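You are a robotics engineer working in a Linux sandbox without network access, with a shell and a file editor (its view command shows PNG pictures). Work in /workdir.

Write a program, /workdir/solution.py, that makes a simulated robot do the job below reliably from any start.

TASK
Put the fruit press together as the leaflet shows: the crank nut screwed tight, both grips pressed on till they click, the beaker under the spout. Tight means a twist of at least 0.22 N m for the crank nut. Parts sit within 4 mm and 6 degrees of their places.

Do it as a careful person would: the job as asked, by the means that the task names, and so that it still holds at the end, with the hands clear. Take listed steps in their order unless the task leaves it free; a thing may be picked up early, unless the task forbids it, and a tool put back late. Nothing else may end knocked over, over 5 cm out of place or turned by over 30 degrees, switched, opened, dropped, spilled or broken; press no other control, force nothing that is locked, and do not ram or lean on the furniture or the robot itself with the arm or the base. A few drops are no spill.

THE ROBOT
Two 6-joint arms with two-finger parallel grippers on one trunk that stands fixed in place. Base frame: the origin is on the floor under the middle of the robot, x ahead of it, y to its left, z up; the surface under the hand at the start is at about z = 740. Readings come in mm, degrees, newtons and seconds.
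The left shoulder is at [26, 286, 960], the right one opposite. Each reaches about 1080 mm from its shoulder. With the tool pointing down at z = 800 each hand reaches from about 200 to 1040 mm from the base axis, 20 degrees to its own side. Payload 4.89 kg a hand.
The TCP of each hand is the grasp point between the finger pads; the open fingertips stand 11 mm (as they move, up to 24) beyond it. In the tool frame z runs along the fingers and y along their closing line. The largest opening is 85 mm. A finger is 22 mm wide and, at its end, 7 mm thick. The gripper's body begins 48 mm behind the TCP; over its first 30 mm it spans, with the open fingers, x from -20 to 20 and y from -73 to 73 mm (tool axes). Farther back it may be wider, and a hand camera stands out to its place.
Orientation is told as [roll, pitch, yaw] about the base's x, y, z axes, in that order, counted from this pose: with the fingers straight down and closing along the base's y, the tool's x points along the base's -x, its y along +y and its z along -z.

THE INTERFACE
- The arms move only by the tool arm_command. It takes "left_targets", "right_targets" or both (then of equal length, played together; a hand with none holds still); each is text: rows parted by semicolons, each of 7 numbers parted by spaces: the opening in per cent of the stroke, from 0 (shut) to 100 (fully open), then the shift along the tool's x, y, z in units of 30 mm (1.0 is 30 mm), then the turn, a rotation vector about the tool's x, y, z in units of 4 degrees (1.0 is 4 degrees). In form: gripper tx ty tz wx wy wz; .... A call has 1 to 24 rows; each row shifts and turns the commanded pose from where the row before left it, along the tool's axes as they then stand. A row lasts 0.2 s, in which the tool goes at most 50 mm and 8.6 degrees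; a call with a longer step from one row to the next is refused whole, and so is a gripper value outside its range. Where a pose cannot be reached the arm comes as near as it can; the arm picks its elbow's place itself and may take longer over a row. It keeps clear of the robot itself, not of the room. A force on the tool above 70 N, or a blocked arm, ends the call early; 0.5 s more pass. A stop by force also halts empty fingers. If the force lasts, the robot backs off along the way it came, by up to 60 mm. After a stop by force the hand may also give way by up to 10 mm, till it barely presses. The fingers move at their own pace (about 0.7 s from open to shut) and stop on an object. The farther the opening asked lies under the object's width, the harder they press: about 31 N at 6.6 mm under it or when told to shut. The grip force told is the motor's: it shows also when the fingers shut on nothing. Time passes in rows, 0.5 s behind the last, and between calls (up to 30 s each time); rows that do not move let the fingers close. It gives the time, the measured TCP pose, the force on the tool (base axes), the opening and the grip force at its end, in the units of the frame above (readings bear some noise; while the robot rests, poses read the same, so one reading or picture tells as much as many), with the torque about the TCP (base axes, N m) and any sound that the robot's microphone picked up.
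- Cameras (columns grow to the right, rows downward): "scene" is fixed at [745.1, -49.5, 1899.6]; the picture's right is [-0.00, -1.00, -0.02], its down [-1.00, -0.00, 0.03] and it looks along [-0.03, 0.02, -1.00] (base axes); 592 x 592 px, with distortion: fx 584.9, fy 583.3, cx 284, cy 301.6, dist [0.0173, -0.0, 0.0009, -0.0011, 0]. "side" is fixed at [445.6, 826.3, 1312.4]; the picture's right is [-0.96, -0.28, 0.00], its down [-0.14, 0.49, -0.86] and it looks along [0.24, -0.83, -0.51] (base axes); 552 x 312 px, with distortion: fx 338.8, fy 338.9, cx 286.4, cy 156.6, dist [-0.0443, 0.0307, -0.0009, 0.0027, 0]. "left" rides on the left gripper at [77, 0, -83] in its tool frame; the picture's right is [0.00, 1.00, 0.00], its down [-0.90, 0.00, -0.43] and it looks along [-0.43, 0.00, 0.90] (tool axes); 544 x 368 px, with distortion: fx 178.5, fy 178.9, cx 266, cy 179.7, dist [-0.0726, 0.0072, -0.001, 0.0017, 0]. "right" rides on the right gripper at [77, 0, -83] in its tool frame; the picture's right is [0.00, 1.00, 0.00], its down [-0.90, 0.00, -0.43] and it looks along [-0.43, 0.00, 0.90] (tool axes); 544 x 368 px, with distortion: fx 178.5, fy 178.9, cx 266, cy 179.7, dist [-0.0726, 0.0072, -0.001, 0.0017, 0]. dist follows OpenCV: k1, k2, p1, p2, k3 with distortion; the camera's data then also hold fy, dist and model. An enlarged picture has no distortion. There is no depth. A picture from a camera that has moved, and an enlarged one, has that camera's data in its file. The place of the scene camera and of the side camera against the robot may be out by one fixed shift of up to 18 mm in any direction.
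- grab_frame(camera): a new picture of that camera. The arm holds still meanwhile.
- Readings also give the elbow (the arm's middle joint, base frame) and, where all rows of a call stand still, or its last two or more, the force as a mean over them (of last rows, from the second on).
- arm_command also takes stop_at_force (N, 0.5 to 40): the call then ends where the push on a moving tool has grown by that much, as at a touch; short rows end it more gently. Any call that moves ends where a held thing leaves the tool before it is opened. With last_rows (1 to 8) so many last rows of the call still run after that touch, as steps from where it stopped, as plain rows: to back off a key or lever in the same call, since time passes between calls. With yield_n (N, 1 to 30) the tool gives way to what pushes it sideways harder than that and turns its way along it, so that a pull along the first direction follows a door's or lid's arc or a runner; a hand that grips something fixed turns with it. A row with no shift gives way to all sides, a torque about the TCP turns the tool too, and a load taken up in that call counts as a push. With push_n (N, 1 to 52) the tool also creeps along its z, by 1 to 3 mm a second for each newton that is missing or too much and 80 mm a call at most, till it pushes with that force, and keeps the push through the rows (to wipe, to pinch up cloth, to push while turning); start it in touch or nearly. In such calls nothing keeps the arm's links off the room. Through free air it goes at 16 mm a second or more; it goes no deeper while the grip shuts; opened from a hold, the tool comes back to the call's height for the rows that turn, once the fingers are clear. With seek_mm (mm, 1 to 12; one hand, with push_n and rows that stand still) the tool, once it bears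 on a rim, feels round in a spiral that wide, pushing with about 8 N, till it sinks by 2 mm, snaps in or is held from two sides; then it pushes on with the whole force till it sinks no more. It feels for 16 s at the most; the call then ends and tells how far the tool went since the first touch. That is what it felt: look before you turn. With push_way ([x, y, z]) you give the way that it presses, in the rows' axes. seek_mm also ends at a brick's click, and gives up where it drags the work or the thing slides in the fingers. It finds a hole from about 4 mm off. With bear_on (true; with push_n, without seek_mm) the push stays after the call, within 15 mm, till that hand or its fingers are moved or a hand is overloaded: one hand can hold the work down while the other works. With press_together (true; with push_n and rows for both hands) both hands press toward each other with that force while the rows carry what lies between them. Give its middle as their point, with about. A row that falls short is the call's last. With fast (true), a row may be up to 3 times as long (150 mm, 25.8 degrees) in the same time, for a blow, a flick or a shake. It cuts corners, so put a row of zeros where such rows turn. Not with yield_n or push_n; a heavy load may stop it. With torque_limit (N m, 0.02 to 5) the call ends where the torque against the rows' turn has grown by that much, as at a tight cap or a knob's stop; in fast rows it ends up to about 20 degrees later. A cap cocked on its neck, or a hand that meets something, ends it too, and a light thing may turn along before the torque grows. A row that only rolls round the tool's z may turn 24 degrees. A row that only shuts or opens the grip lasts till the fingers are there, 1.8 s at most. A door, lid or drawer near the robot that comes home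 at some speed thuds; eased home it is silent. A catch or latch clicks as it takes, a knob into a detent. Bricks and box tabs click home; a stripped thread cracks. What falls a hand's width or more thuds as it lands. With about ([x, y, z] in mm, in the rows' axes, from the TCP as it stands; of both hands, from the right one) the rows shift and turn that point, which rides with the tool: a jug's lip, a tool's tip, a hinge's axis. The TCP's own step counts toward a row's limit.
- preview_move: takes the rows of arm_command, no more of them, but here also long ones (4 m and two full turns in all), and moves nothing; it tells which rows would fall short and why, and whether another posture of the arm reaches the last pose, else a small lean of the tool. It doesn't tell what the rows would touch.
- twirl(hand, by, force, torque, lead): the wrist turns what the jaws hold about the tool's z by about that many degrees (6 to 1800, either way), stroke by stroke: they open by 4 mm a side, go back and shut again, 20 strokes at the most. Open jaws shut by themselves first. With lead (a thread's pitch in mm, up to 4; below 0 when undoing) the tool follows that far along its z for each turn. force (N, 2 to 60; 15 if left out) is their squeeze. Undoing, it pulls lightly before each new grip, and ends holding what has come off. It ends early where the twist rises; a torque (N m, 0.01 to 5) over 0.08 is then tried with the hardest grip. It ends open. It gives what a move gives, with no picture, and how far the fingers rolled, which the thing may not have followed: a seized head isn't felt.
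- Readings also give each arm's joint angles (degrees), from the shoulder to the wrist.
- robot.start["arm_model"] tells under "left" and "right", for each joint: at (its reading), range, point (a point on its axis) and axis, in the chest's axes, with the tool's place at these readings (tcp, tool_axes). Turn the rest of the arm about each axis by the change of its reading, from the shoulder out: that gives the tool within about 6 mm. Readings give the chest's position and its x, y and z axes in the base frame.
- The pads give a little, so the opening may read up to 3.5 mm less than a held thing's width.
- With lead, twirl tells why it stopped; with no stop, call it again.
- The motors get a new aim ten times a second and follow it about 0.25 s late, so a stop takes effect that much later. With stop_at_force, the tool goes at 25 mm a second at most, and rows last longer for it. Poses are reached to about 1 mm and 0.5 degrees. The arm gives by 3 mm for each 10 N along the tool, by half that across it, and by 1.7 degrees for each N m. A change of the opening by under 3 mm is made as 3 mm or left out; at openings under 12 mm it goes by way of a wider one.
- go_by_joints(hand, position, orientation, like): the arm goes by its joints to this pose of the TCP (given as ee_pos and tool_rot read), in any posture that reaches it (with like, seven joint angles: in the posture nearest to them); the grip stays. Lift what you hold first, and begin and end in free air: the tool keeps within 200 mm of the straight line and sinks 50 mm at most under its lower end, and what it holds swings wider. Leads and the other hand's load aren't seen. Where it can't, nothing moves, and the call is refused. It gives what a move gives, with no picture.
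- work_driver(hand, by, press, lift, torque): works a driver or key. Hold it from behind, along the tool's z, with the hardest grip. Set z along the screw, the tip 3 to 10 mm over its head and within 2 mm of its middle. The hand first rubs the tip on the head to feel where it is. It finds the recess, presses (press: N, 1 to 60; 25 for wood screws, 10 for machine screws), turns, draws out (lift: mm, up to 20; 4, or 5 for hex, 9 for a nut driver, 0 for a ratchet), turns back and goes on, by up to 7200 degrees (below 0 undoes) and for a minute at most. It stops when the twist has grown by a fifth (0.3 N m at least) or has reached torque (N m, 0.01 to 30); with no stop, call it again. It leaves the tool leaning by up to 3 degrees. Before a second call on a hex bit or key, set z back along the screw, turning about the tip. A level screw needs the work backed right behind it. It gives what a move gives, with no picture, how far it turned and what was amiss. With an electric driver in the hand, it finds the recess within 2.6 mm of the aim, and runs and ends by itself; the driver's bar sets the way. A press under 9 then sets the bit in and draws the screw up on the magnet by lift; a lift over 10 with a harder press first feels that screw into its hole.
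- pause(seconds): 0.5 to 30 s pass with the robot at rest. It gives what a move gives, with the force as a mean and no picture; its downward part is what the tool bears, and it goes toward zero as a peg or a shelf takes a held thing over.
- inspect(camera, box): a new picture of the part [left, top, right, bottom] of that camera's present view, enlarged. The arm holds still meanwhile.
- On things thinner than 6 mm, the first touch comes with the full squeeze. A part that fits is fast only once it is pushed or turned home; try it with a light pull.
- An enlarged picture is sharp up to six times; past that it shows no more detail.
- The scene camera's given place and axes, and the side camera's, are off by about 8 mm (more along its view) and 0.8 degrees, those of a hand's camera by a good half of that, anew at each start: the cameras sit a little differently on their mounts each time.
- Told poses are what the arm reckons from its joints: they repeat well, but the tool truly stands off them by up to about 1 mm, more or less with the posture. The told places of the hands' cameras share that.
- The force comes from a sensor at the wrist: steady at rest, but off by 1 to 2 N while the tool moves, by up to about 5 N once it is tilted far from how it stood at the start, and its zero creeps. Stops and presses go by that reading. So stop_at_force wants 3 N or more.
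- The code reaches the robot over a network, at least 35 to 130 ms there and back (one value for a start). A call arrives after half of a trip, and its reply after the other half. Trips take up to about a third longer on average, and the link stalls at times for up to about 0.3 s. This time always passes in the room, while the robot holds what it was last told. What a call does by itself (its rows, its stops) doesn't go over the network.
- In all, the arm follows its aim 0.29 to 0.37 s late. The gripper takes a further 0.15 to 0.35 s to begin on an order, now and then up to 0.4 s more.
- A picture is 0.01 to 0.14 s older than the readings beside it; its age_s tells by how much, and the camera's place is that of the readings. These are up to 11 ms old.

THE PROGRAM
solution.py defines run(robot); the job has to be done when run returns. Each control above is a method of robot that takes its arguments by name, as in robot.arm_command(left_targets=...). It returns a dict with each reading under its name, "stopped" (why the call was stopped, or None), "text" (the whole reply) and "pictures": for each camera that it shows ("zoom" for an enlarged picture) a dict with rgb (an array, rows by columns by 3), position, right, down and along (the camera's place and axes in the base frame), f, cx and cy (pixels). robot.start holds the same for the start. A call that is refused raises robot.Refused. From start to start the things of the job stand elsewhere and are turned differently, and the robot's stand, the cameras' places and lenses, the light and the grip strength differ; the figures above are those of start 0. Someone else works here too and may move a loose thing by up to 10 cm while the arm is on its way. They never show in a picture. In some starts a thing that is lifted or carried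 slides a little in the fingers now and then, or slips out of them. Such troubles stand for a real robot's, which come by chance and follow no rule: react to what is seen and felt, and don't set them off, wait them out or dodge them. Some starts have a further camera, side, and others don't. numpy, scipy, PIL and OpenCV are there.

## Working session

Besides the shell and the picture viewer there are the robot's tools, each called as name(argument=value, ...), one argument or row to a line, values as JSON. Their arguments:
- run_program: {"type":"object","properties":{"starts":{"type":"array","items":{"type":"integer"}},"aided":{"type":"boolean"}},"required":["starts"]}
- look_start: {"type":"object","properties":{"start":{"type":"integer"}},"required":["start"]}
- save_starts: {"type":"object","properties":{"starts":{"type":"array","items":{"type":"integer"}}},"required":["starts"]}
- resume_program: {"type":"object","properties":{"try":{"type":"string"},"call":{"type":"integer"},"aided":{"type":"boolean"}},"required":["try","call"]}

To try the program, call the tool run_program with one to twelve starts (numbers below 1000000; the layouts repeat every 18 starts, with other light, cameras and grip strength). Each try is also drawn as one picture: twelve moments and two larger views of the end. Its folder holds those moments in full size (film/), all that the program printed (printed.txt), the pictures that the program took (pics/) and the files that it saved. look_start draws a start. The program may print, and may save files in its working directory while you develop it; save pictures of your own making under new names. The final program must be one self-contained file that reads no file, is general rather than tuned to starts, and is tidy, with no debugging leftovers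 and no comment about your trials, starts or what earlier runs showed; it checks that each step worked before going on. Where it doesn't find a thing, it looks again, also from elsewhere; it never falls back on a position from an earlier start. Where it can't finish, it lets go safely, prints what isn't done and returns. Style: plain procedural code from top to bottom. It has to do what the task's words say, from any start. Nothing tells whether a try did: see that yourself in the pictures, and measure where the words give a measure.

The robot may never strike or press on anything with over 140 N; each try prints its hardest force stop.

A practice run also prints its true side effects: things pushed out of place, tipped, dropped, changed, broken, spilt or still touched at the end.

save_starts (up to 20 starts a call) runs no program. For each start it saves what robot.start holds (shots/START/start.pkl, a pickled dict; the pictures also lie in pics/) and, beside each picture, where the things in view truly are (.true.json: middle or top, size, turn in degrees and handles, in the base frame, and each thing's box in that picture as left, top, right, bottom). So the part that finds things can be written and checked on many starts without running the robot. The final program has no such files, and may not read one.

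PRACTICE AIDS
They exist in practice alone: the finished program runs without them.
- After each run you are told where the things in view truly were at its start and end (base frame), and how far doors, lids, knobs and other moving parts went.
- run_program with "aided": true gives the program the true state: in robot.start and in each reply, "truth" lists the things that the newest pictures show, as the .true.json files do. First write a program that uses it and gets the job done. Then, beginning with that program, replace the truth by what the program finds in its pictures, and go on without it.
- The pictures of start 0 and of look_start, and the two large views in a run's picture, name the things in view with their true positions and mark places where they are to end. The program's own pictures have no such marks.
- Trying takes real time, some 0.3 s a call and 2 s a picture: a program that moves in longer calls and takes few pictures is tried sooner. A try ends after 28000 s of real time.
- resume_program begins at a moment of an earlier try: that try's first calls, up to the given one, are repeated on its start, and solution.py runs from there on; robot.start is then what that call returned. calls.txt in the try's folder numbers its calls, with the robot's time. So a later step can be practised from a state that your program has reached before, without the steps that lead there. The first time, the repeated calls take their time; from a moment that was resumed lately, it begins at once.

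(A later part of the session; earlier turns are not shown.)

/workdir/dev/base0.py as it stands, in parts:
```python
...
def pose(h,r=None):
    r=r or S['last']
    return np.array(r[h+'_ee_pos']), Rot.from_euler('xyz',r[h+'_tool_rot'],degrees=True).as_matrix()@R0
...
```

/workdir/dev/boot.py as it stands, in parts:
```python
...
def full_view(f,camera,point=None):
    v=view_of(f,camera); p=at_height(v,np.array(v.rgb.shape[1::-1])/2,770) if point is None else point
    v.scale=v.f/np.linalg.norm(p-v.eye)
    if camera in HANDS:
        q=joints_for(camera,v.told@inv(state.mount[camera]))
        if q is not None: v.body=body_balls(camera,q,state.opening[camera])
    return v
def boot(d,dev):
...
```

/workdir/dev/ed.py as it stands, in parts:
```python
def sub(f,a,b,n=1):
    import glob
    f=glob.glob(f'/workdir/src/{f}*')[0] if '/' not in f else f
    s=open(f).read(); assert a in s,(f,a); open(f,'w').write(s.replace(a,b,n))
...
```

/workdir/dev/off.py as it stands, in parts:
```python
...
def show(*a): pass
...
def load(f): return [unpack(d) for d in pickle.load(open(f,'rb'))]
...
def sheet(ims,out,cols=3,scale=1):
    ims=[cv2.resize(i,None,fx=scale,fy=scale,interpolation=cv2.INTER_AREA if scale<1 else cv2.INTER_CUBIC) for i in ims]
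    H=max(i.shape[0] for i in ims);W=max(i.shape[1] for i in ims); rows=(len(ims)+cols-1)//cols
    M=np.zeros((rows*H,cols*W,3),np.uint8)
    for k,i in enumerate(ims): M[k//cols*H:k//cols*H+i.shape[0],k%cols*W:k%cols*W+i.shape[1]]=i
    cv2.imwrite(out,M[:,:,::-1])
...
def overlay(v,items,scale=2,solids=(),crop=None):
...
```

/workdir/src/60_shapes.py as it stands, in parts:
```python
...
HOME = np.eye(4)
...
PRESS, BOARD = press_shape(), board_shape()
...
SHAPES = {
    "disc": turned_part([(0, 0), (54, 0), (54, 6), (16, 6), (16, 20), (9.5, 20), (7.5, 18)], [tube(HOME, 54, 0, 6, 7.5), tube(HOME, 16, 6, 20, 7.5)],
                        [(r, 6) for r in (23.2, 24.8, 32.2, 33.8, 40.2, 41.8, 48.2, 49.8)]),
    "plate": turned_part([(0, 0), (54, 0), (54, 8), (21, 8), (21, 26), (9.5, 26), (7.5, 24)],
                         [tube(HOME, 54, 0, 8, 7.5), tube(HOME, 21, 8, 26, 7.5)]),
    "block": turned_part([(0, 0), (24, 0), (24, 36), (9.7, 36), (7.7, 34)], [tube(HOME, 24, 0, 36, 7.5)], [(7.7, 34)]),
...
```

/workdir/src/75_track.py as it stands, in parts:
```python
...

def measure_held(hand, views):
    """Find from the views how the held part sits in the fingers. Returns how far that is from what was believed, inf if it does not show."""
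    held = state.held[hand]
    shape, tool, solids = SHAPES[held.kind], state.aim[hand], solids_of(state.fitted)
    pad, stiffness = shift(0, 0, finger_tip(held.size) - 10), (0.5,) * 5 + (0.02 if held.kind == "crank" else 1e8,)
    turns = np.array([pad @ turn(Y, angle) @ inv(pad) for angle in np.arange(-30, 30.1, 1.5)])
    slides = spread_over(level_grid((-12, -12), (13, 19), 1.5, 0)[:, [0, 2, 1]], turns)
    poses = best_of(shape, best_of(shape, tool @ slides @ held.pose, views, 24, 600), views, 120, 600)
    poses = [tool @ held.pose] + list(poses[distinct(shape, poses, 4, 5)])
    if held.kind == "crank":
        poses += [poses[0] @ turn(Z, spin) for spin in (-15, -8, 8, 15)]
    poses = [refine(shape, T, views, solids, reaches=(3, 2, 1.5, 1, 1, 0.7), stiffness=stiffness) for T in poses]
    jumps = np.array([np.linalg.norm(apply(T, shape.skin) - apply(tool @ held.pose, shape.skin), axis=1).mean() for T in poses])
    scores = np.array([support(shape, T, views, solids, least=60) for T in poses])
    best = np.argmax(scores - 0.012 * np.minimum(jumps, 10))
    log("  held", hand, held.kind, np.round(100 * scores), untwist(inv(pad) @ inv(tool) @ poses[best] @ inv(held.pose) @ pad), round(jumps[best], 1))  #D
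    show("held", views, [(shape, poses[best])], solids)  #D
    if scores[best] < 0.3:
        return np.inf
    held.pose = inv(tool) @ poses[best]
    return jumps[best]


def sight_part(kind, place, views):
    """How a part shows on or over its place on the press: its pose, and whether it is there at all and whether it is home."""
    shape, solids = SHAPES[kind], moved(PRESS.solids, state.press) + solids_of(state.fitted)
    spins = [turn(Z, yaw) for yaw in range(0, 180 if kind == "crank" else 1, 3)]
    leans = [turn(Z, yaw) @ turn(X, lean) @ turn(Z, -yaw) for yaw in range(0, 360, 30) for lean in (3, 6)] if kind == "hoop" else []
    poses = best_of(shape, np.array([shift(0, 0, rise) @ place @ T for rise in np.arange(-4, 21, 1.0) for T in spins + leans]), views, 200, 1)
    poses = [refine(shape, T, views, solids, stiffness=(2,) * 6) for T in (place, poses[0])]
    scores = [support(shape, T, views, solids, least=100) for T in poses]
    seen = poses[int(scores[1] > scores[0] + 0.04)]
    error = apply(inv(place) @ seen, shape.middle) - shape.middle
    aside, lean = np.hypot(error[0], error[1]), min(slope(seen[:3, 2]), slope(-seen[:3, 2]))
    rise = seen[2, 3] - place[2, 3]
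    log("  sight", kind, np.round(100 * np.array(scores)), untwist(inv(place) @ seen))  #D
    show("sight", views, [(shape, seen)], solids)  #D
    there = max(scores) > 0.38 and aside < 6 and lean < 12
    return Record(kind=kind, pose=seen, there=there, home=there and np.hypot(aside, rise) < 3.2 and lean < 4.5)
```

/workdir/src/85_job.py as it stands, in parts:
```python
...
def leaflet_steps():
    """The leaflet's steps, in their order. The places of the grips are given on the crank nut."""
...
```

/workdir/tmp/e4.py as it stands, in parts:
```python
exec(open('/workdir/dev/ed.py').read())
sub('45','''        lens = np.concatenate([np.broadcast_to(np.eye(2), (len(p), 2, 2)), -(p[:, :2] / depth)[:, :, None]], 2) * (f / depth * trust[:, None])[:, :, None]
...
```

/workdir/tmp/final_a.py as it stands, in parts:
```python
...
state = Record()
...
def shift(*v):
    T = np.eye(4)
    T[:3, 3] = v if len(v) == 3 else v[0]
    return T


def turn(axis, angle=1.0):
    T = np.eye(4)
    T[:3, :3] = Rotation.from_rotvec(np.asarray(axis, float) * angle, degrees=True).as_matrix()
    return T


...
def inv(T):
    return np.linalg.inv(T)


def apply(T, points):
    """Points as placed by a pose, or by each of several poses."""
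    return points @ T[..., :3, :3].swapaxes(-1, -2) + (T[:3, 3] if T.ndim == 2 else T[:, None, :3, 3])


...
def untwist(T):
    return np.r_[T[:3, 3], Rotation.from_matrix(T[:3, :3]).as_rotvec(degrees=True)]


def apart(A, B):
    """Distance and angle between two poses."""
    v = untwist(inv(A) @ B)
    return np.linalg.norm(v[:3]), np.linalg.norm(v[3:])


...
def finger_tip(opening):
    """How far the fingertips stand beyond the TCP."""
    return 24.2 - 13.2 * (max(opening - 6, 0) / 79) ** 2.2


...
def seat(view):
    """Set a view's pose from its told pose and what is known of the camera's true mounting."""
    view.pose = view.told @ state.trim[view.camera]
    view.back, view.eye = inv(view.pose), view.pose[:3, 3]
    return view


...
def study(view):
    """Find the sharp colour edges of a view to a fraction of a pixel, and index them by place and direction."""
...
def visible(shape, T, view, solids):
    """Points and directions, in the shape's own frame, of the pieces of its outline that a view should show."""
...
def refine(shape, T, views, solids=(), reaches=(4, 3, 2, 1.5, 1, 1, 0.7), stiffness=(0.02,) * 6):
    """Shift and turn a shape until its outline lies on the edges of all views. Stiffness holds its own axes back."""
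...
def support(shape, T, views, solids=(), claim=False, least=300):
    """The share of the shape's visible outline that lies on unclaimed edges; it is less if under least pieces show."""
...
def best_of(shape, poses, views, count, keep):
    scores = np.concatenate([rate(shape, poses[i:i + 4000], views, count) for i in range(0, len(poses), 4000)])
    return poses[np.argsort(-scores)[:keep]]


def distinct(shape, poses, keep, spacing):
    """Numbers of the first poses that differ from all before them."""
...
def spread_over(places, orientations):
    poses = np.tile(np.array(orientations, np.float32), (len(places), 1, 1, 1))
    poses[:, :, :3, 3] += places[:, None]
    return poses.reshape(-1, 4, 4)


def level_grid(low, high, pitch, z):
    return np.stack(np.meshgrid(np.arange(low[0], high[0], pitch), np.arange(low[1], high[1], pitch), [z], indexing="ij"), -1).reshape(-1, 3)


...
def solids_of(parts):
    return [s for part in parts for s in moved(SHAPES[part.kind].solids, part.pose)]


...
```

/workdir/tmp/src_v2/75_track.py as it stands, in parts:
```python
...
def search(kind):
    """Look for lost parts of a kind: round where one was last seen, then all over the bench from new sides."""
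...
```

```bash
cd /workdir; export OMP_NUM_THREADS=1; cat > tmp/b3.py <<'E'
exec(open('/workdir/dev/boot.py').read())
exec(open('/workdir/src/85_job.py').read().split('def deliver')[0].split('# ---------------------------------------------------------------- the job')[1])
R,_,ref=boot('/workdir/runs/023_start115','/workdir/runs/024_start115')
state.trim,state.press,state.board=pickle.load(open('/workdir/tmp/boot023_115.pkl','rb'))
steps=leaflet_steps(); state.fitted=[Record(kind=s.kind,pose=state.press@s.place) for s in steps[:9]]
def log(*a): print(*a)
ims=[]; solids=solids_of(state.fitted)
def anch(c,cam):
    state.opening[cam]=85 if cam=='left' else 10
    v=full_view(R[c],cam,state.press[:3,3]+[0,60,230]); wide=study(full_view(R[c+1],cam,apply(state.press,[20,0,60])))
    seen=refine(PRESS,state.press,[wide],solids,reaches=(2.5,2,1.5,1,1,0.7),stiffness=(3,3,3,1e7,1e7,40))
    s=support(PRESS,seen,[wide],solids,least=0); n=len(visible(PRESS,state.press,wide,solids))
    print('  anchor',c,cam,untwist(inv(state.press)@seen),round(s,2),n)
    tool=v.told@inv(state.mount[cam])
    if n>90 and s>=.28: v.told=state.press@inv(seen)@v.told
    return seat(v),tool
sh=SHAPES['stave']
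for a,b in ((331,333),(337,339),(350,352),(356,358),(370,372),(376,378)):
    (va,_),(vb,tool)=anch(a,'left'),anch(b,'right')
    k=np.argmin([np.linalg.norm((state.press@s.place)[:2,3]-tool[:2,3]) for s in steps[9:11]])
    P=state.press@shift(0,0,124)@steps[9+k].place
    state.aim['right']=tool; state.held['right']=Record(kind='stave',pose=inv(tool)@P,size=10)
    print(a,'believed in hand',state.held['right'].pose[:3,3],state.held['right'].pose[:3,2],state.held['right'].pose[:3,1])
    j=measure_held('right',[va,vb]); T=tool@state.held['right'].pose
    print('    foot in socket frame',apply(inv(P)@T,-55*Z)+55*Z,untwist(inv(P)@T))
    F=refine(sh,T,[va,vb],solids,reaches=(3,2,1.5,1,1,.7)); print('    free',apply(inv(P)@F,-55*Z)+55*Z,untwist(inv(P)@F),support(sh,F,[va,vb],solids,least=60))
    ims+=[overlay(va,[(sh,T)],1,solids),overlay(vb,[(sh,T)],1,solids)]
sheet(ims,'/workdir/tmp/a.png',4,.85)
E
python tmp/b3.py
```

```text
  anchor 331 left [ 0.26  0.4  -0.83  0.    0.    0.  ] 0.44 401
  anchor 333 right [-0.12 -0.98  0.95  0.   -0.   -0.4 ] 0.45 188
331 believed in hand [-49.8   13.01  28.22] [ 0.58  0.   -0.82] [0.48 0.81 0.34]
  held right stave [18. 19. 14. 34. 28.] [-2.21  2.57 17.19  1.84  0.61  1.26] 18.3
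    foot in socket frame [ -8.02   4.5  -16.1 ] [ -6.28   5.88 -16.14  -1.43   1.81   0.03]
    free [ -7.93   4.08 -16.12] [ -6.17   5.94 -16.18  -1.98   1.79  -2.73] 0.34377465703683585
  anchor 337 left [ 0.3   0.52 -0.48  0.   -0.   -0.11] 0.45 385
  anchor 339 right [ 0.05 -0.8   1.1   0.   -0.   -0.46] 0.46 213
337 believed in hand [-50.61  16.89  28.73] [ 0.55 -0.07 -0.83] [0.52 0.8  0.28]
  held right stave [17. 32. 23. 28. 31.] [ 2.35  0.46 11.44  0.55  1.91  0.43] 13.6
    foot in socket frame [-9.99  5.69 -9.52] [-8.13  5.14 -9.55  0.57  1.94 -0.18]
    free [-10.33   5.18  -9.3 ] [-8.66  6.1  -9.34 -0.88  1.79  5.07] 0.36152816142473726
  anchor 350 left [ 0.21  0.1  -0.61 -0.   -0.    0.31] 0.47 384
  anchor 352 right [-0.12 -0.62  1.09  0.   -0.   -0.65] 0.46 211
350 believed in hand [-51.58  17.49  28.28] [ 0.55 -0.06 -0.83] [0.52 0.81 0.28]
  held right stave [14. 41. 26. 35. 29.] [11.04  2.68 10.51  2.96 -0.38  2.14] 15.3
    foot in socket frame [-13.74   5.45  -3.4 ] [-11.98   8.49  -3.51  -3.17   1.84  -0.14]
    free [-12.38   2.66  -1.57] [-11.83   8.47  -1.88  -6.06   0.64   1.25] 0.4246198448375125
  anchor 356 left [-0.11  0.07 -0.47 -0.    0.   -0.08] 0.57 354
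  anchor 358 right [ 0.01 -0.85  1.15  0.   -0.   -0.46] 0.48 218
356 believed in hand [-35.64  12.18  34.83] [ 0.59 -0.11 -0.8 ] [0.52 0.81 0.27]
  held right stave [22. 22. 22. 19. 19.] [-0.81 -0.49 -1.81 -0.3  -0.32 -0.18] 2.3
    foot in socket frame [-0.  0.  0.] [-0.  0.  0. -0. -0. -0.]
    free [ 0.37 -0.03  0.87] [ 0.74 -0.72  0.86  0.72  0.38  0.58] 0.233670192811142
  anchor 370 left [ 0.12 -0.13 -0.7  -0.   -0.    0.03] 0.52 392
  anchor 372 right [-0.11 -0.64  0.54  0.   -0.   -0.62] 0.48 214
370 believed in hand [-36.03  12.39  34.52] [ 0.6  -0.12 -0.79] [0.52 0.81 0.26]
  held right stave [18. 22. 28. 21. 21.] [-7.26  0.44  3.12 -0.09  4.81 -0.11] 8.6
    foot in socket frame [-0.  0.  0.] [-0.  0.  0. -0.  0. -0.]
    free [-0.45 -0.22  1.61] [-1.91  1.77  1.55 -2.12 -1.47  3.13] 0.19404325693998842
  anchor 376 left [-0.15 -0.21 -0.87  0.    0.    0.24] 0.54 399
  anchor 378 right [-0.34 -0.8   1.01  0.   -0.    0.12] 0.47 310
376 believed in hand [-33.93  12.03  47.47] [ 0.48 -0.11 -0.87] [0.55 0.81 0.21]
  held right stave [19. 35. 35. 30. 26.] [ -8.09  -0.83  -7.42  -0.22 -20.43  -0.05] 28.0
    foot in socket frame [ 37.05 -25.24  13.65] [ 21.18 -14.62  10.23 -11.61 -16.67   2.1 ]
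    free [ 32.46 -24.12  12.39] [ 18.55 -14.     9.63 -11.13 -14.44   3.1 ] 0.3738211141469174
```

```bash
cd /workdir; export OMP_NUM_THREADS=1; sed -i 's/for s in steps\[:9\]\]/for s in steps[:8]]/; s/k=np.argmin.*$/k=-1/' tmp/b3.py; python tmp/b3.py
```

```text
  anchor 331 left [ 0.26  0.4  -0.83  0.    0.    0.01] 0.43 421
  anchor 333 right [-0.12 -0.98  0.95  0.   -0.   -0.4 ] 0.44 197
331 believed in hand [-18.63   0.38  50.19] [ 0.58  0.   -0.82] [0. 1. 0.]
  held right stave [44. 47. 32. 40. 52.] [-3.05  0.71 -0.07 -3.79  2.78 -2.67] 4.9
    foot in socket frame [-2.02  8.4  -0.98] [ 0.62  3.94 -1.22  4.65  2.76  0.  ]
    free [-2.17  8.73 -0.98] [ 0.61  4.08 -1.25  4.85  2.9  -0.11] 0.5149030818131575
  anchor 337 left [ 0.29  0.52 -0.47  0.   -0.   -0.15] 0.44 407
  anchor 339 right [ 0.05 -0.8   1.1   0.   -0.   -0.46] 0.46 213
337 believed in hand [-19.23   4.25  50.4 ] [ 0.55 -0.07 -0.83] [ 0.04  1.   -0.05]
  held right stave [30. 46. 51. 54. 37.] [3.39 0.14 2.53 1.21 1.09 0.71] 5.1
    foot in socket frame [-6.07 -2.18 -0.17] [-5.01 -0.84 -0.2  -1.39  1.1  -0.  ]
    free [-5.55 -2.53  0.52] [-4.19 -1.    0.48 -1.61  1.39 -1.37] 0.5738828032271004
  anchor 350 left [ 0.21  0.1  -0.6  -0.   -0.    0.29] 0.46 406
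  anchor 352 right [-0.12 -0.62  1.09  0.   -0.   -0.65] 0.46 211
350 believed in hand [-20.12   4.97  49.88] [ 0.55 -0.06 -0.83] [ 0.04  1.   -0.05]
  held right stave [28. 47. 38. 41. 44.] [ 1.25 -0.57  1.82  0.28  7.81  0.24] 7.9
    foot in socket frame [-15.04  -1.08   0.45] [-7.58 -0.8  -0.06 -0.33  7.79 -0.55]
    free [-15.1   -1.06   0.46] [-7.61 -0.83 -0.05 -0.33  7.82 -1.34] 0.47756877903592054
  anchor 356 left [-0.11  0.06 -0.47 -0.    0.   -0.08] 0.56 364
  anchor 358 right [ 0.   -0.85  1.16  0.   -0.   -0.47] 0.48 221
356 believed in hand [-5.57  0.27 58.64] [ 0.59 -0.11 -0.8 ] [ 0.06  0.99 -0.1 ]
  held right stave [15. 19. 19. 21. 17.] [-0.5   0.53  0.18 -0.21  0.44 -0.21] 0.8
    foot in socket frame [ 0.  0. -0.] [ 0.  0. -0. -0. -0.  0.]
    free [-0.48  0.95 -0.34] [-0.03  0.68 -0.35  0.28  0.47 -0.12] 0.1544049109681016
  anchor 370 left [ 0.12 -0.12 -0.69 -0.   -0.    0.01] 0.52 403
  anchor 372 right [-0.1  -0.72  0.65  0.   -0.   -0.58] 0.49 218
370 believed in hand [-6.23  0.66 58.77] [ 0.6  -0.12 -0.79] [ 0.06  0.99 -0.11]
  held right stave [16. 23. 22. 16. 14.] [-0.59  0.23 -1.42  0.65 -2.07  0.82] 2.9
    foot in socket frame [-0.  0.  0.] [-0.  0.  0. -0.  0.  0.]
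    free [ 9.02 -0.72 -0.31] [ 4.92 -0.4  -0.46 -0.3  -4.28 -0.94] 0.19034146729795764
  anchor 376 left [-0.12 -0.24 -0.83  0.    0.    0.27] 0.54 415
  anchor 378 right [-0.36 -0.66  0.83  0.   -0.    0.07] 0.47 319
376 believed in hand [-1.04  0.03 67.16] [ 0.48 -0.11 -0.87] [ 0.04  0.99 -0.1 ]
  held right stave [18. 33. 28. 21. 29.] [ -9.83   0.57   4.93   0.1  -18.49   0.14] 27.8
    foot in socket frame [ 39.71  -0.58 -11.68] [ 22.35  -0.88 -14.49   0.01 -18.4    1.88]
    free [ 39.56  -0.86 -11.87] [ 22.27  -0.82 -14.66  -0.35 -18.33   1.95] 0.3363831876116952
```

View /workdir/tmp/a.png

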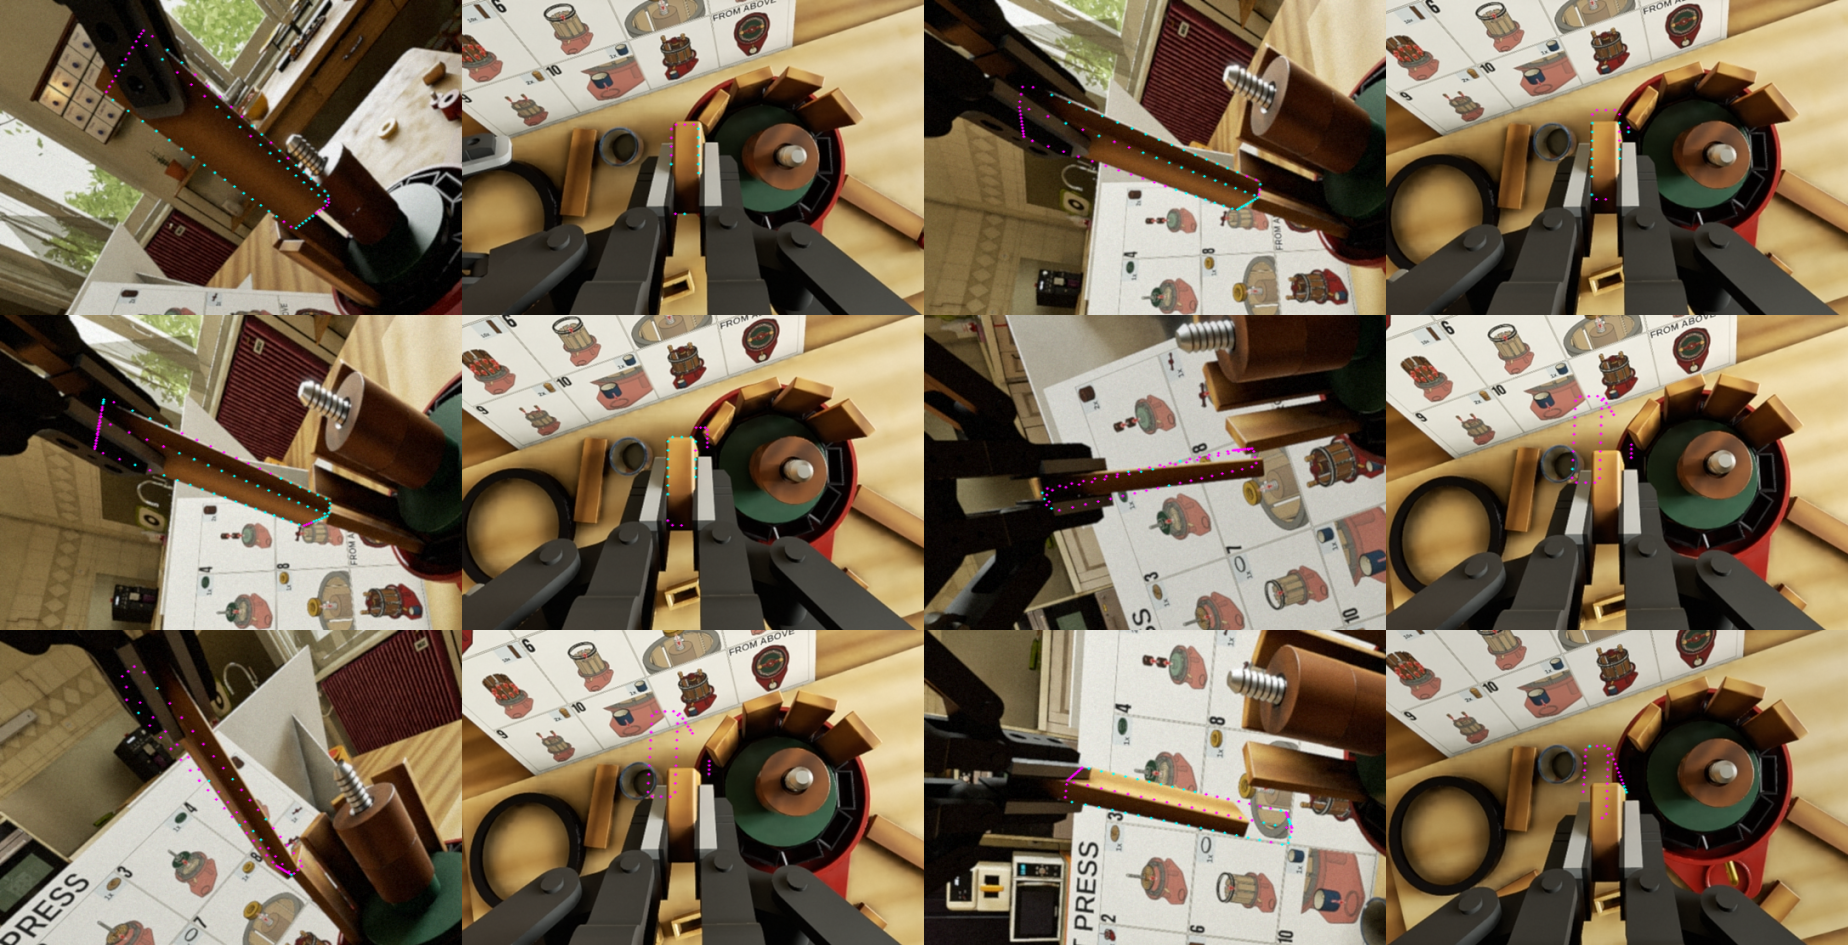

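```bash
cd /workdir; cat src/55_fit.py | sed -n 60,161p; cat > tmp/st2.py <<'E'
import glob,re,collections,numpy as np
np.set_printoptions(precision=1,suppress=True,linewidth=200)
D=collections.defaultdict(list)
for f in sorted(glob.glob('runs/02[124]_start*/log.txt')):
    for l in open(f):
        m=re.search(r' held (\w+) (\w+) \[(.*?)\] \[(.*?)\] (\S+)',l)
        if m: D[m.group(2)].append(([float(x) for x in m.group(4).split()],max(float(x) for x in m.group(3).split()),f[5:16]+' '+l.strip()))
for k,v in D.items():
    a=np.abs([x[0] for x in v]); s=np.array([x[1] for x in v])
    print(k,len(v),'score',np.percentile(s,[2,10,50]),'\n  med',np.median(a,0),'90',np.percentile(a,90,0),'98',np.percentile(a,98,0))
for x in D['stave']:
    if max(abs(x[0][1]),abs(x[0][3]),abs(x[0][5]))>2.2: print(x[2])
E
python tmp/st2.py
```

```text
    coarse = skin[np.unique(np.round(skin / 16), axis=0, return_index=True)[1]]
    return Record(outline=np.random.default_rng(0).permutation(outline), solids=solids, middle=middle, half=np.round(half),
                  skin=skin, balls=np.c_[coarse, np.full(len(coarse), 5.0)], reach=np.linalg.norm(points, axis=1).max())


def hidden(points, eye, solids):
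    """Which points lie behind one of the solids, seen from the eye."""
    sight, blocked = unit(eye - points), np.zeros(len(points), bool)
    offset = np.reshape([s.pose[:3, 3] for s in solids], (-1, 1, 3)) - points
    nearest, reach = (offset * sight).sum(2), np.reshape([s.reach for s in solids], (-1, 1))
    close = (reach**2 - (offset**2).sum(2) + nearest**2 > 0) & (nearest > -reach)
    for k in np.flatnonzero(close.any(1)):
        s, which = solids[k], np.flatnonzero(close[k] & ~blocked)
        p, d = apply(s.back, points[which]), sight[which] @ s.pose[:3, :3] + 1e-9
        low, high = (-s.half + 0.6 - p) / d, (s.half - 0.6 - p) / d
        enter, leave = np.minimum(low, high).max(1, initial=1.0), np.maximum(low, high).min(1)
        through = leave > enter
        if s.bore is not None and through.any():
            stops = p[:, None, :2] + d[:, None, :2] * (enter[:, None] + np.outer(leave - enter, np.arange(9) / 8))[:, :, None]
            radii = np.hypot(stops[..., 0], stops[..., 1])
            through &= (radii.min(1) < s.half[0] - 0.6) & (radii.max(1) > s.bore + 0.6)
        blocked[which] = through
    return blocked


def in_sight(view, points):
    """Which points are inside a picture and not behind the robot."""
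    height, breadth = view.rgb.shape[:2]
    column, row = np.rint(np.clip(project(view, points), 0, [breadth - 1, height - 1])).astype(int).T
    inside = (row > 2) & (row < height - 3) & (column > 2) & (column < breadth - 3)
    return inside & (np.linalg.norm(points - view.eye, axis=1) < view.depth[row // 4, column // 4])


def pixel_size(view, point):
    return np.linalg.norm(point - view.eye) / view.f


def showing(views, point, spare=0.0):
    """The views in which a point appears."""
    halves = [np.array(view.rgb.shape[1::-1]) / 2 for view in views]
    return [study(view) for view, half in zip(views, halves) if np.all(np.abs(project(view, point) - half) < half + spare / pixel_size(view, point))]


def visible(shape, T, view, solids):
    """Points and directions, in the shape's own frame, of the pieces of its outline that a view should show."""
    rows, eye = shape.outline, apply(inv(T), view.eye)
    side, sight = unit(np.cross(Z, eye)), unit(eye - rows[:, :3])
    facing = ((rows[:, 6:9] * sight).sum(1) > 0) | ((rows[:, 9:12] * sight).sum(1) > 0)
    rows = rows[facing & (np.abs((rows[:, 3:6] * sight).sum(1)) < 0.96)]
    pieces = np.c_[rows[:, :3] + rows[:, 12:13] * side, rows[:, 3:6] + rows[:, 13:] * side]
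    pieces = pieces[in_sight(view, apply(T, pieces[:, :3]))]
    pieces = pieces[~hidden(pieces[:, :3], eye, shape.solids)]
    return pieces[~hidden(apply(T, pieces[:, :3]), view.eye, near(solids, T[:3, 3], 200 + shape.reach))]


def misfits(view, T, pieces, reach):
    """For pieces of edge: normals in the picture, pixel offsets to the nearest like edge (inf if none), and its number."""
    pixels = project(view, apply(T, pieces[:, :3]))
    normals = unit((project(view, apply(T, pieces[:, :3] + pieces[:, 3:])) - pixels)[:, ::-1] * [-1, 1])
    index = view.tree.query(edge_keys(pixels, np.arctan2(normals[:, 1], normals[:, 0])), distance_upper_bound=reach + 2.2)[1]
    index = np.minimum(index, len(view.edges) - 1)
    offset = view.edges[index] - pixels
    alike = (np.abs((view.normals[index] * normals).sum(1)) > 0.93) & (np.linalg.norm(offset, axis=1) < reach + 1.5)
    return normals, np.where(alike, (offset * normals).sum(1), np.inf), index


def refine(shape, T, views, solids=(), reaches=(4, 3, 2, 1.5, 1, 1, 0.7), stiffness=(0.02,) * 6):
    """Shift and turn a shape until its outline lies on the edges of all views. Stiffness holds its own axes back."""
    views = showing(views, T[:3, 3], shape.reach)
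    for step, reach in enumerate(reaches):
        if step % 4 == 0:
            seen = [visible(shape, T, view, solids) for view in views]
        normal, pull = np.diag(np.array(stiffness, float)), np.zeros(6)
        for view, pieces in zip(views, seen):
            size = pixel_size(view, T[:3, 3])
            normals, offset, _ = misfits(view, T, pieces, max(1.5 * reach / size, 1.5))
            points, normals, offset = (v[np.isfinite(offset)] for v in (pieces[:, :3], normals, offset))
            p = apply(view.back @ T, points)
            gradient = np.c_[normals, -(normals * p[:, :2]).sum(1) / p[:, 2]] * view.f / p[:, 2:] @ (view.back @ T)[:3, :3]
            J = np.c_[gradient, np.radians(np.cross(points, gradient))]
            weight = 1 / (1 + (offset / max(0.6 * reach / size, 0.6)) ** 2) ** 2
            normal += J.T @ (J * weight[:, None])
            pull += J.T @ (offset * weight)
        T = T @ twist(np.linalg.solve(normal, pull))
    return T


def support(shape, T, views, solids=(), claim=False, least=300):
    """The share of the shape's visible outline that lies on unclaimed edges; it is less if under least pieces show."""
    hits, counts = [0.0], [0]
    for view in showing(views, T[:3, 3], shape.reach):
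        _, offset, index = misfits(view, T, visible(shape, T, view, solids), 2.5)
        size = pixel_size(view, T[:3, 3])
        hits.append(np.exp(-0.5 * (offset / max(0.9, 0.6 / size)) ** 2) @ ~view.claimed[index])
        counts.append(len(offset))
        owned = index[np.abs(offset) < max(1.5, 1 / size)]
        if claim and len(owned):
            gap, owner = cKDTree(view.tree.data[owned]).query(view.tree.data, distance_upper_bound=3.5 / size)
            close = np.flatnonzero(np.isfinite(gap))
            owner = owned[owner[close]]
            view.claimed[close] |= np.abs(((view.edges[close] - view.edges[owner]) * view.normals[owner]).sum(1)) < 1.2
    return sum(hits) / max(sum(counts) + 10, min(1.4 * len(shape.outline), least))
disc 21 score [59. 59. 62.] 
  med [0.3 0.2 0.3 0.2 0.9 0.2] 90 [1.1 0.5 1.4 0.4 1.4 0.3] 98 [1.4 0.7 1.5 0.5 1.6 0.3]
plate 22 score [54.8 59.1 64. ] 
  med [0.7 0.2 0.6 0.3 0.2 0.2] 90 [1.5 0.6 1.9 0.6 0.7 0.4] 98 [2.3 1.2 2.4 0.8 1.9 0.6]
block 44 score [59.6 63.  69.5] 
  med [0.5 0.3 0.6 0.3 0.5 0.1] 90 [1.2 0.9 1.1 0.7 1.  0.4] 98 [2.5 1.  1.7 1.4 2.7 0.5]
stave 392 score [57. 62. 71.] 
  med [0.6 0.3 0.6 0.1 0.4 0. ] 90 [1.7 0.8 1.8 0.5 1.4 0.4] 98 [2.7 1.3 3.6 0.8 3.5 0.7]
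hoop 23 score [56.7 64.4 72. ] 
  med [0.4 0.6 0.7 0.2 0.1 0. ] 90 [0.8 1.1 2.1 0.7 0.5 0. ] 98 [1.  1.5 5.6 0.9 0.6 0. ]
washer 22 score [63.  63.1 70. ] 
  med [0.6 0.5 0.6 0.9 0.8 0. ] 90 [1.5 0.8 1.7 1.6 2.4 0.4] 98 [2.5 1.1 2.  2.2 7.  0.6]
crank 21 score [51.6 58.  62. ] 
  med [0.5 0.4 0.4 0.6 0.6 0.3] 90 [1.2 1.  1.  1.7 1.  0.5] 98 [2.3 1.6 1.2 2.6 2.7 1.6]
grip 71 score [37. 43. 63.] 
  med [0.4 0.2 0.5 0.4 0.9 0.6] 90 [1.6 0.9 1.8 1.3 3.8 1.5] 98 [2.  1.3 7.9 2.1 6.2 2.1]
beaker 25 score [52.4 55.  59. ] 
  med [0.3 0.4 0.2 0.7 0.8 0.3] 90 [0.9 1.  1.3 1.  2.4 0.4] 98 [1.3 1.2 1.7 1.4 6.1 0.5]
```

```bash
cd /workdir; for f in runs/0{19,20,21,22,24}_start*/log.txt; do grep -n "slipped\|not in the fingers" $f | cut -d: -f1 | while read n; do echo "== $f"; head -$n $f | grep -v "anchor\|TRUTH" | tail -4 | cut -c1-190; done; done | head -120
```

```text
== runs/019_start39/log.txt
164#89   last look 0.67 0.5 547
168#91   shut 32.0 28.7 [-1.4, 2.1, -0.1]
168#92     reply arm_command ['heard: thud', 'stopped in row 12 (right hand): the held thing left the tool; the commanded pose is now the measured one'] ['stopped', 'text', 'heard', 'stopped
172#92 SETBACK a part slipped out of the fingers
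== runs/019_start39/log.txt
300#166   last look 0.83 0.6 77
305#168   shut 47.6 27.9 [-0.7, 0.1, 1.5]
308#170     reply arm_command ['heard: thud', 'stopped in row 8 (right hand): the held thing left the tool; the commanded pose is now the measured one'] ['stopped', 'text', 'heard', 'stopped
311#170 SETBACK a part slipped out of the fingers
== runs/019_start40/log.txt
887#495   held left stave [78. 80. 57. 80. 45.] [ 1.3 -0.   0.2 -0.   0.6  0.1] 1.4
892#498   taken 10.0 [-1.5, 3.7, 1.4] [-0.52, -0.08, -0.1]
900#502     reply arm_command ['heard: thud, thud', 'stopped in row 9 (right hand): the held thing left the tool; the commanded pose is now the measured one'] ['stopped', 'text', 'heard', 's
902#502 SETBACK a part slipped out of the fingers
== runs/019_start45/log.txt
625#357   last look 0.81 0.1 66
629#359   shut 31.2 27.7 [0.5, -0.1, 0.0]
629#360     reply arm_command ['stopped in row 9 (left hand): the held thing left the tool; the commanded pose is now the measured one'] ['stopped', 'text', 'stopped in row 9 (left hand)', '
632#360 SETBACK a part slipped out of the fingers
== runs/019_start45/log.txt
658#371   last look 0.69 0.4 72
662#373   shut 31.2 28.0 [0.1, -0.4, -0.2]
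662#374     reply arm_command ['heard: thud', 'stopped in row 10 (right hand): the held thing left the tool; the commanded pose is now the measured one'] ['stopped', 'text', 'heard', 'stoppe
664#374 SETBACK a part slipped out of the fingers
== runs/019_start50/log.txt
940#500 pick stave left [369.3 368.5 757.3] size 31 40 cost 15.1 tilt 39 False
946#503   last look 0.75 0.6 66
949#505     reply arm_command ['stopped in row 1 (left hand): the held thing left the tool; the commanded pose is now the measured one'] ['stopped', 'text', 'stopped in row 1 (left hand)', '
950#505 SETBACK a part slipped out of the fingers
== runs/020_start51/log.txt
863#491   last look 0.78 0.7 56
867#493   shut 30.8 33.8 [-0.1, 0.3, 0.4]
870#495     reply arm_command ['heard: thud', 'stopped in row 5 (left hand): the held thing left the tool; the commanded pose is now the measured one'] ['stopped', 'text', 'heard', 'stopped 
872#495 SETBACK a part slipped out of the fingers
== runs/020_start51/log.txt
899#513   last look 0.78 0.1 72
903#515   shut 30.8 33.6 [0.3, -0.1, 0.1]
903#516     reply arm_command ['heard: thud', 'stopped in row 12 (left hand): the held thing left the tool; the commanded pose is now the measured one'] ['stopped', 'text', 'heard', 'stopped
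906#516 SETBACK a part slipped out of the fingers
== runs/021_start28/log.txt
159#91   last look 0.67 0.5 545
163#93   shut 32.0 25.5 [-1.5, 0.7, -0.2]
163#94     reply arm_command ['stopped in row 7 (right hand): the held thing left the tool; the commanded pose is now the measured one'] ['stopped', 'text', 'stopped in row 7 (right hand)', 
165#94 SETBACK a part slipped out of the fingers
== runs/021_start28/log.txt
284#167   last look 0.81 1.0 78
289#169   shut 48.0 25.4 [3.1, -0.9, 2.0]
289#170     reply arm_command ['stopped in row 7 (right hand): the held thing left the tool; the commanded pose is now the measured one'] ['stopped', 'text', 'stopped in row 7 (right hand)',
291#170 SETBACK a part slipped out of the fingers
== runs/021_start28/log.txt
359#222   last look 0.82 0.6 63
364#224   shut 46.4 25.5 [0.5, 0.3, -0.3]
367#226     reply arm_command ['heard: thud', 'stopped in row 9 (right hand): the held thing left the tool; the commanded pose is now the measured one'] ['stopped', 'text', 'heard', 'stopped
370#226 SETBACK a part slipped out of the fingers
== runs/021_start28/log.txt
554#331   last look 0.66 0.4 56
559#333   shut 30.8 26.1 [0.2, 0.3, 0.0]
559#334     reply arm_command ['stopped in row 7 (left hand): the held thing left the tool; the commanded pose is now the measured one'] ['stopped', 'text', 'stopped in row 7 (left hand)', '
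561#334 SETBACK a part slipped out of the fingers
== runs/021_start28/log.txt
955#549   last look 0.7 0.5 66
960#551   shut 31.2 25.4 [-0.3, 0.1, -0.9]
960#552     reply arm_command ['stopped in row 6 (right hand): the held thing left the tool; the commanded pose is now the measured one'] ['stopped', 'text', 'stopped in row 6 (right hand)',
962#552 SETBACK a part slipped out of the fingers
== runs/021_start36/log.txt
285#166   last look 0.8 1.3 62
290#168   shut 46.7 30.5 [-0.7, -1.6, 3.4]
290#169     reply arm_command ['stopped in row 7 (right hand): the held thing left the tool; the commanded pose is now the measured one'] ['stopped', 'text', 'stopped in row 7 (right hand)',
292#169 SETBACK a part slipped out of the fingers
== runs/021_start36/log.txt
841#447   last look 0.76 0.0 56
845#449   shut 31.3 30.9 [0.0, 0.1, 1.2]
845#450     reply arm_command ['heard: thud', 'stopped in row 12 (left hand): the held thing left the tool; the commanded pose is now the measured one'] ['stopped', 'text', 'heard', 'stopped
849#450 SETBACK a part slipped out of the fingers
== runs/021_start45/log.txt
202#118   last look 0.76 0.3 146
207#120   shut 42.0 27.7 [-0.7, 0.0, 1.1]
207#121     reply arm_command ['stopped in row 12 (right hand): the held thing left the tool; the commanded pose is now the measured one'] ['stopped', 'text', 'stopped in row 12 (right hand)
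210#121 SETBACK a part slipped out of the fingers
== runs/021_start45/log.txt
1269#724   last look 0.79 0.2 54
1273#726   shut 40.1 28.4 [-0.6, -0.7, -0.8]
1281#730     reply arm_command ['heard: thud', 'stopped in row 13 (right hand): the held thing left the tool; the commanded pose is now the measured one'] ['stopped', 'text', 'heard', 'stopp
1285#730 SETBACK a part slipped out of the fingers
== runs/021_start48/log.txt
826#445   held right stave [80. 80. 53. 77. 40.] [ 0.3 -0.2  0.  -0.  -0.5 -0. ] 0.4
831#448   taken 9.9 [-0.5, -0.9, 0.2] [0.27, -0.03, 0.16]
839#452     reply arm_command ['heard: thud', 'stopped in row 8 (left hand): the held thing left the tool; the commanded pose is now the measured one'] ['stopped', 'text', 'heard', 'stopped 
842#452 SETBACK a part slipped out of the fingers
== runs/022_start63/log.txt
163#91   last look 0.67 0.2 546
168#93   shut 30.4 27.4 [-0.9, -2.4, 1.5]
168#94     reply arm_command ['heard: thud', 'stopped in row 12 (right hand): the held thing left the tool; the commanded pose is now the measured one'] ['stopped', 'text', 'heard', 'stopped
171#94 SETBACK a part slipped out of the fingers
== runs/022_start64/log.txt
447#268   held left stave [58. 60. 53. 45. 52.] [-0.1 -0.1 -0.3  0.   1.3  0.1] 0.8
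453#271   taken 10.3 [-2.7, -1.1, 0.9] [-0.01, -0.59, -0.04]
461#275     reply arm_command ['heard: thud', 'stopped in row 4 (right hand): the held thing left the tool; the commanded pose is now the measured one'] ['stopped', 'text', 'heard', 'stopped
463#275 SETBACK a part slipped out of the fingers
== runs/022_start69/log.txt
289#172   last look 0.83 0.5 62
294#174   shut 48.0 26.3 [-0.7, 0.0, 1.2]
294#175     reply arm_command ['stopped in row 7 (right hand): the held thing left the tool; the commanded pose is now the measured one'] ['stopped', 'text', 'stopped in row 7 (right hand)',
296#175 SETBACK a part slipped out of the fingers
== runs/022_start69/log.txt
320#194   last look 0.8 0.1 62
325#196   shut 48.0 25.6 [-0.4, 0.1, 1.2]
325#197     reply arm_command ['stopped in row 12 (right hand): the held thing left the tool; the commanded pose is now the measured one'] ['stopped', 'text', 'stopped in row 12 (right hand)
328#197 SETBACK a part slipped out of the fingers
== runs/022_start69/log.txt
1046#570   held left stave [65. 69. 56. 65. 55.] [ 3.3 -0.1 -0.1 -0.  -0.1  0.1] 3.3
1052#573   taken 9.9 [-1.8, -0.7, 0.2] [-0.09, -0.23, -0.09]
1055#576     reply arm_command ['heard: thud, thud', 'stopped in row 7 (right hand): the held thing left the tool; the commanded pose is now the measured one'] ['stopped', 'text', 'heard', '
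1057#576 SETBACK a part slipped out of the fingers
== runs/024_start111/log.txt
612#349   held left stave [78. 80. 63. 61. 60.] [-0.6  0.4 -0.1  0.   1.4  0.1] 1.0
618#352   taken 9.9 [-0.5, -0.7, -0.7] [0.16, -0.12, 0.0]
626#356     reply arm_command ['heard: thud, thud', 'stopped in row 10 (right hand): the held thing left the tool; the commanded pose is now the measured one'] ['stopped', 'text', 'heard', '
629#356 SETBACK a part slipped out of the fingers
```

```bash
cd /workdir; export OMP_NUM_THREADS=1; cp -r src tmp/src_024; cat dev/ed.py; cat > tmp/e1.py <<'E'
exec(open('/workdir/dev/ed.py').read())
sub('55','''Stiffness holds its own axes back."""''','''Stiffness, a row or a matrix, holds its own axes back."""''')
sub('55','''normal, pull = np.diag(np.array(stiffness, float)), np.zeros(6)''','''normal, pull = np.array(np.diag(stiffness) if np.ndim(stiffness) == 1 else stiffness, float), np.zeros(6)''')
s=open('/workdir/src/75_track.py').read()
a=s.index('def measure_held'); b=s.index('def sight_part')
s=s[:a]+'''def holding(kind, pose, size, direct, rest):
    """A part in the fingers. It may slide and swing between the pads, but it stays in the plane that they clamp it in."""
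    return Record(kind=kind, pose=pose, clamped=pose, size=size, direct=direct, rest=rest, setbacks=0)


def measure_held(hand, views):
    """Find from the views how the held part sits in the fingers. Returns how far that is from what was believed, and how well it shows."""
    held = state.held[hand]
    shape, tool, solids = SHAPES[held.kind], state.aim[hand], solids_of(state.fitted)
    pad, axis = shift(0, 0, finger_tip(held.size) - 10), shape.middle + shape.half[2] * np.array([Z, -Z])
    loose, out_of_plane = np.diag((0.5,) * 5 + (0.02 if held.kind == "crank" else 1e8,)), np.r_[0 * Z, np.cross(Z, held.clamped[1, :3])]
    turns = np.array([pad @ turn(Y, angle) @ inv(pad) for angle in np.arange(-36, 36.1, 1.5)])
    slides = spread_over(level_grid((-15, -15), (16, 19), 1.5, 0)[:, [0, 2, 1]], turns)
    poses = best_of(shape, best_of(shape, tool @ slides @ held.clamped, views, 24, 600), views, 120, 600)
    poses = [tool @ held.pose] + list(poses[distinct(shape, poses, 4, 5)])
    if held.kind == "crank":
        poses += [poses[0] @ turn(Z, spin) for spin in (-15, -8, 8, 15)]
    poses = [refine(shape, T, views, solids, reaches=(3, 2, 1.5), stiffness=loose + 1e8 * np.outer(out_of_plane, out_of_plane)) for T in poses]
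    poses = [refine(shape, T, views, solids, reaches=(1.2, 1, 1, 0.7), stiffness=loose) for T in poses]
    jumps = np.array([np.linalg.norm(apply(T, shape.skin) - apply(tool @ held.pose, shape.skin), axis=1).mean() for T in poses])
    strains = np.array([np.abs(apply(inv(tool) @ T, axis) - apply(held.clamped, axis))[:, 1].max() for T in poses])
    scores = np.array([support(shape, T, views, solids, least=60) for T in poses]) - 0.04 * np.maximum(strains - 2, 0)
    best = np.argmax(scores - 0.012 * np.minimum(jumps, 10))
    log("  held", hand, held.kind, np.round(100 * scores), untwist(inv(pad) @ inv(tool) @ poses[best] @ inv(held.pose) @ pad), round(jumps[best], 1), round(strains[best], 1))  #D
    show("held", views, [(shape, poses[best])], solids)  #D
    if scores[best] < 0.3:
        return np.inf, 0.0
    held.pose = inv(tool) @ poses[best]
    return jumps[best], scores[best]


'''+s[b:]
open('/workdir/src/75_track.py','w').write(s)
E
python tmp/e1.py
python - <<'E'
s=open('/workdir/tmp/b3.py').read()
s=s.replace("""state.aim['right']=tool; state.held['right']=Record(kind='stave',pose=inv(tool)@P,size=10)""","""state.aim['right']=tool
    if a==331: state.held['right']=holding('stave',inv(tool)@P,10,True,HOME)
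    if a in (331,350,370): pool=[]
    pool+=[(v,inv(tool)@v.told) for v in (va,vb)]
    for v,t in pool: v.told=tool@t; seat(v)""").replace("measure_held('right',[va,vb])","measure_held('right',[v for v,_ in pool])").replace("    F=refine","    #F=refine")
open('/workdir/tmp/b3.py','w').write(s)
E
python tmp/b3.py | grep -v anchor
```

```text
def sub(f,a,b,n=1):
    import glob
    f=glob.glob(f'/workdir/src/{f}*')[0] if '/' not in f else f
    s=open(f).read(); assert a in s,(f,a); open(f,'w').write(s.replace(a,b,n))
def redo(f,name,text):
    """replace a top-level function"""
    import glob,re
    f=glob.glob(f'/workdir/src/{f}*')[0]; s=open(f).read()
    m=re.search(r'^def '+name+r'\(.*?(?=^\S|\Z)',s,re.S|re.M); assert m,(f,name)
    rest=s[m.end():]; text=text.strip('\n')
    open(f,'w').write(s[:m.start()]+(text+('\n\n\n' if rest else '\n') if text else '')+rest)
331 believed in hand [-18.63   0.38  50.19] [ 0.58  0.   -0.82] [0. 1. 0.]
  held right stave [33. 46. 38. 31. 34.] [-0.78 -0.12 -3.97 -0.44  0.41 -0.31] 3.9 0.8
    foot in socket frame [2.26 0.77 2.84] [2.64 0.25 2.84 0.55 0.4  0.  ]
337 believed in hand [-19.15   0.64  46.35] [ 0.57 -0.01 -0.82] [ 0.01  1.   -0.  ]
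  held right stave [48. 51. 39. 33. 28.] [ 0.47  0.6   0.12  0.33 -0.31  0.23] 0.5 0.7
    foot in socket frame [ 3.52 -6.54  3.91] [ 1.9  -3.04  3.78 -3.66 -1.7   0.  ]
350 believed in hand [-18.86   0.99  46.36] [ 0.58 -0.   -0.82] [0.01 1.   0.  ]
  held right stave [53. 50. 39. 27. 27.] [ 0.4   0.12 -0.82 -0.08  2.62 -0.06] 2.2 1.0
    foot in socket frame [-1.48 -6.8   5.  ] [-0.71 -3.49  4.9  -3.45  0.81  0.09]
356 believed in hand [-16.97   1.17  46.37] [ 0.54 -0.   -0.84] [0.01 1.   0.  ]
  held right stave [51. 50. 37. 33. 40.] [ 0.14  0.02 -0.3   0.27 -0.64  0.18] 0.6 0.7
    foot in socket frame [13.86 -4.96  3.72] [16.92  1.28  3.28 -6.5   3.24  0.78]
370 believed in hand [-17.19   0.99  45.88] [ 0.55  0.   -0.84] [0. 1. 0.]
  held right stave [57. 50. 52. 50. 43.] [ 0.6   0.48 -0.65 -0.17  3.75 -0.09] 3.2 1.3
    foot in socket frame [ 6.93 -5.06  5.76] [14.08  1.76  4.86 -7.09  7.53  0.73]
376 believed in hand [-14.49   1.59  46.28] [ 0.49 -0.   -0.87] [0.01 1.   0.  ]
  held right stave [56. 52. 39. 39. 36.] [-0.36 -0.31  0.17  0.17 -1.44  0.1 ] 1.4 0.9
    foot in socket frame [24.77 -3.38 11.52] [22.97  2.54 11.17 -6.2  -1.83  0.92]
```

```bash
cd /workdir; export OMP_NUM_THREADS=1; cat > tmp/b4.py <<'E'
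exec(open('/workdir/dev/boot.py').read())
rng=np.random.default_rng(0)
for st,cs in ((112,((94,'left'),(96,'right'),(134,'left'),(136,'right'),(163,'left'),(165,'right'),(208,'left'),(210,'right'),(226,'left'),(228,'right'),(242,'left'),(244,'right'))),(115,((332,'left'),(334,'right'),(357,'left'),(359,'right')))):
    R,_,ref=boot(f'/workdir/runs/023_start{st}',f'/workdir/runs/024_start{st}')
    state.trim,state.press,state.board=pickle.load(open(f'/workdir/tmp/boot023_{st}.pkl','rb')); state.fitted=[]
    for c,cam in cs:
        state.opening[cam]=85 if cam=='left' else 40; wide=study(full_view(R[c],cam,apply(state.press,[20,0,60])))
        out=[]
        for d in (0,2,3,4,5,6,8,12,20):
            res=[]
            for k in range(1 if d==0 else 5):
                P=shift(apply(turn(Z,rng.uniform(0,360)),d*X))@state.press@turn(Z,rng.normal()*d/5)
                seen=refine(PRESS,P,[wide],[],reaches=(2.5,2,1.5,1,1,0.7),stiffness=(3,3,3,1e7,1e7,40))
                o,a=apart(P,seen); right=apart(seen,state.press)[0]<2.2
                res.append((support(PRESS,seen,[wide],[],least=0),o<3.5 and a<2,right))
            out.append(f"{d}:"+(f"{res[0][0]:.2f}" if d==0 else f"{max([s for s,small,r in res if small and not r],default=0):.2f}"))
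        print(st,c,cam,' '.join(out))
E
python tmp/b4.py
```

```text
112 94 left 0:0.53 2:0.00 3:0.30 4:0.27 5:0.29 6:0.27 8:0.24 12:0.22 20:0.19
112 96 right 0:0.28 2:0.62 3:0.63 4:0.43 5:0.38 6:0.34 8:0.23 12:0.19 20:0.21
112 134 left 0:0.54 2:0.00 3:0.00 4:0.32 5:0.27 6:0.24 8:0.24 12:0.18 20:0.18
112 136 right 0:0.39 2:0.60 3:0.60 4:0.60 5:0.37 6:0.21 8:0.25 12:0.19 20:0.17
112 163 left 0:0.52 2:0.00 3:0.28 4:0.30 5:0.33 6:0.28 8:0.30 12:0.18 20:0.16
112 165 right 0:0.36 2:0.56 3:0.51 4:0.43 5:0.30 6:0.33 8:0.23 12:0.23 20:0.20
112 208 left 0:0.43 2:0.00 3:0.00 4:0.27 5:0.24 6:0.24 8:0.24 12:0.22 20:0.14
112 210 right 0:0.36 2:0.46 3:0.52 4:0.51 5:0.26 6:0.24 8:0.26 12:0.20 20:0.16
112 226 left 0:0.51 2:0.00 3:0.31 4:0.24 5:0.27 6:0.26 8:0.21 12:0.18 20:0.15
112 228 right 0:0.34 2:0.48 3:0.50 4:0.47 5:0.28 6:0.18 8:0.21 12:0.17 20:0.16
112 242 left 0:0.45 2:0.00 3:0.23 4:0.24 5:0.27 6:0.23 8:0.25 12:0.20 20:0.16
112 244 right 0:0.35 2:0.23 3:0.48 4:0.39 5:0.29 6:0.30 8:0.20 12:0.19 20:0.17
115 332 left 0:0.33 2:0.00 3:0.00 4:0.21 5:0.21 6:0.20 8:0.20 12:0.15 20:0.15
115 334 right 0:0.23 2:0.24 3:0.20 4:0.17 5:0.17 6:0.17 8:0.13 12:0.13 20:0.13
115 357 left 0:0.42 2:0.00 3:0.30 4:0.22 5:0.22 6:0.21 8:0.17 12:0.15 20:0.15
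115 359 right 0:0.32 2:0.00 3:0.22 4:0.23 5:0.18 6:0.17 8:0.17 12:0.14 20:0.11
```

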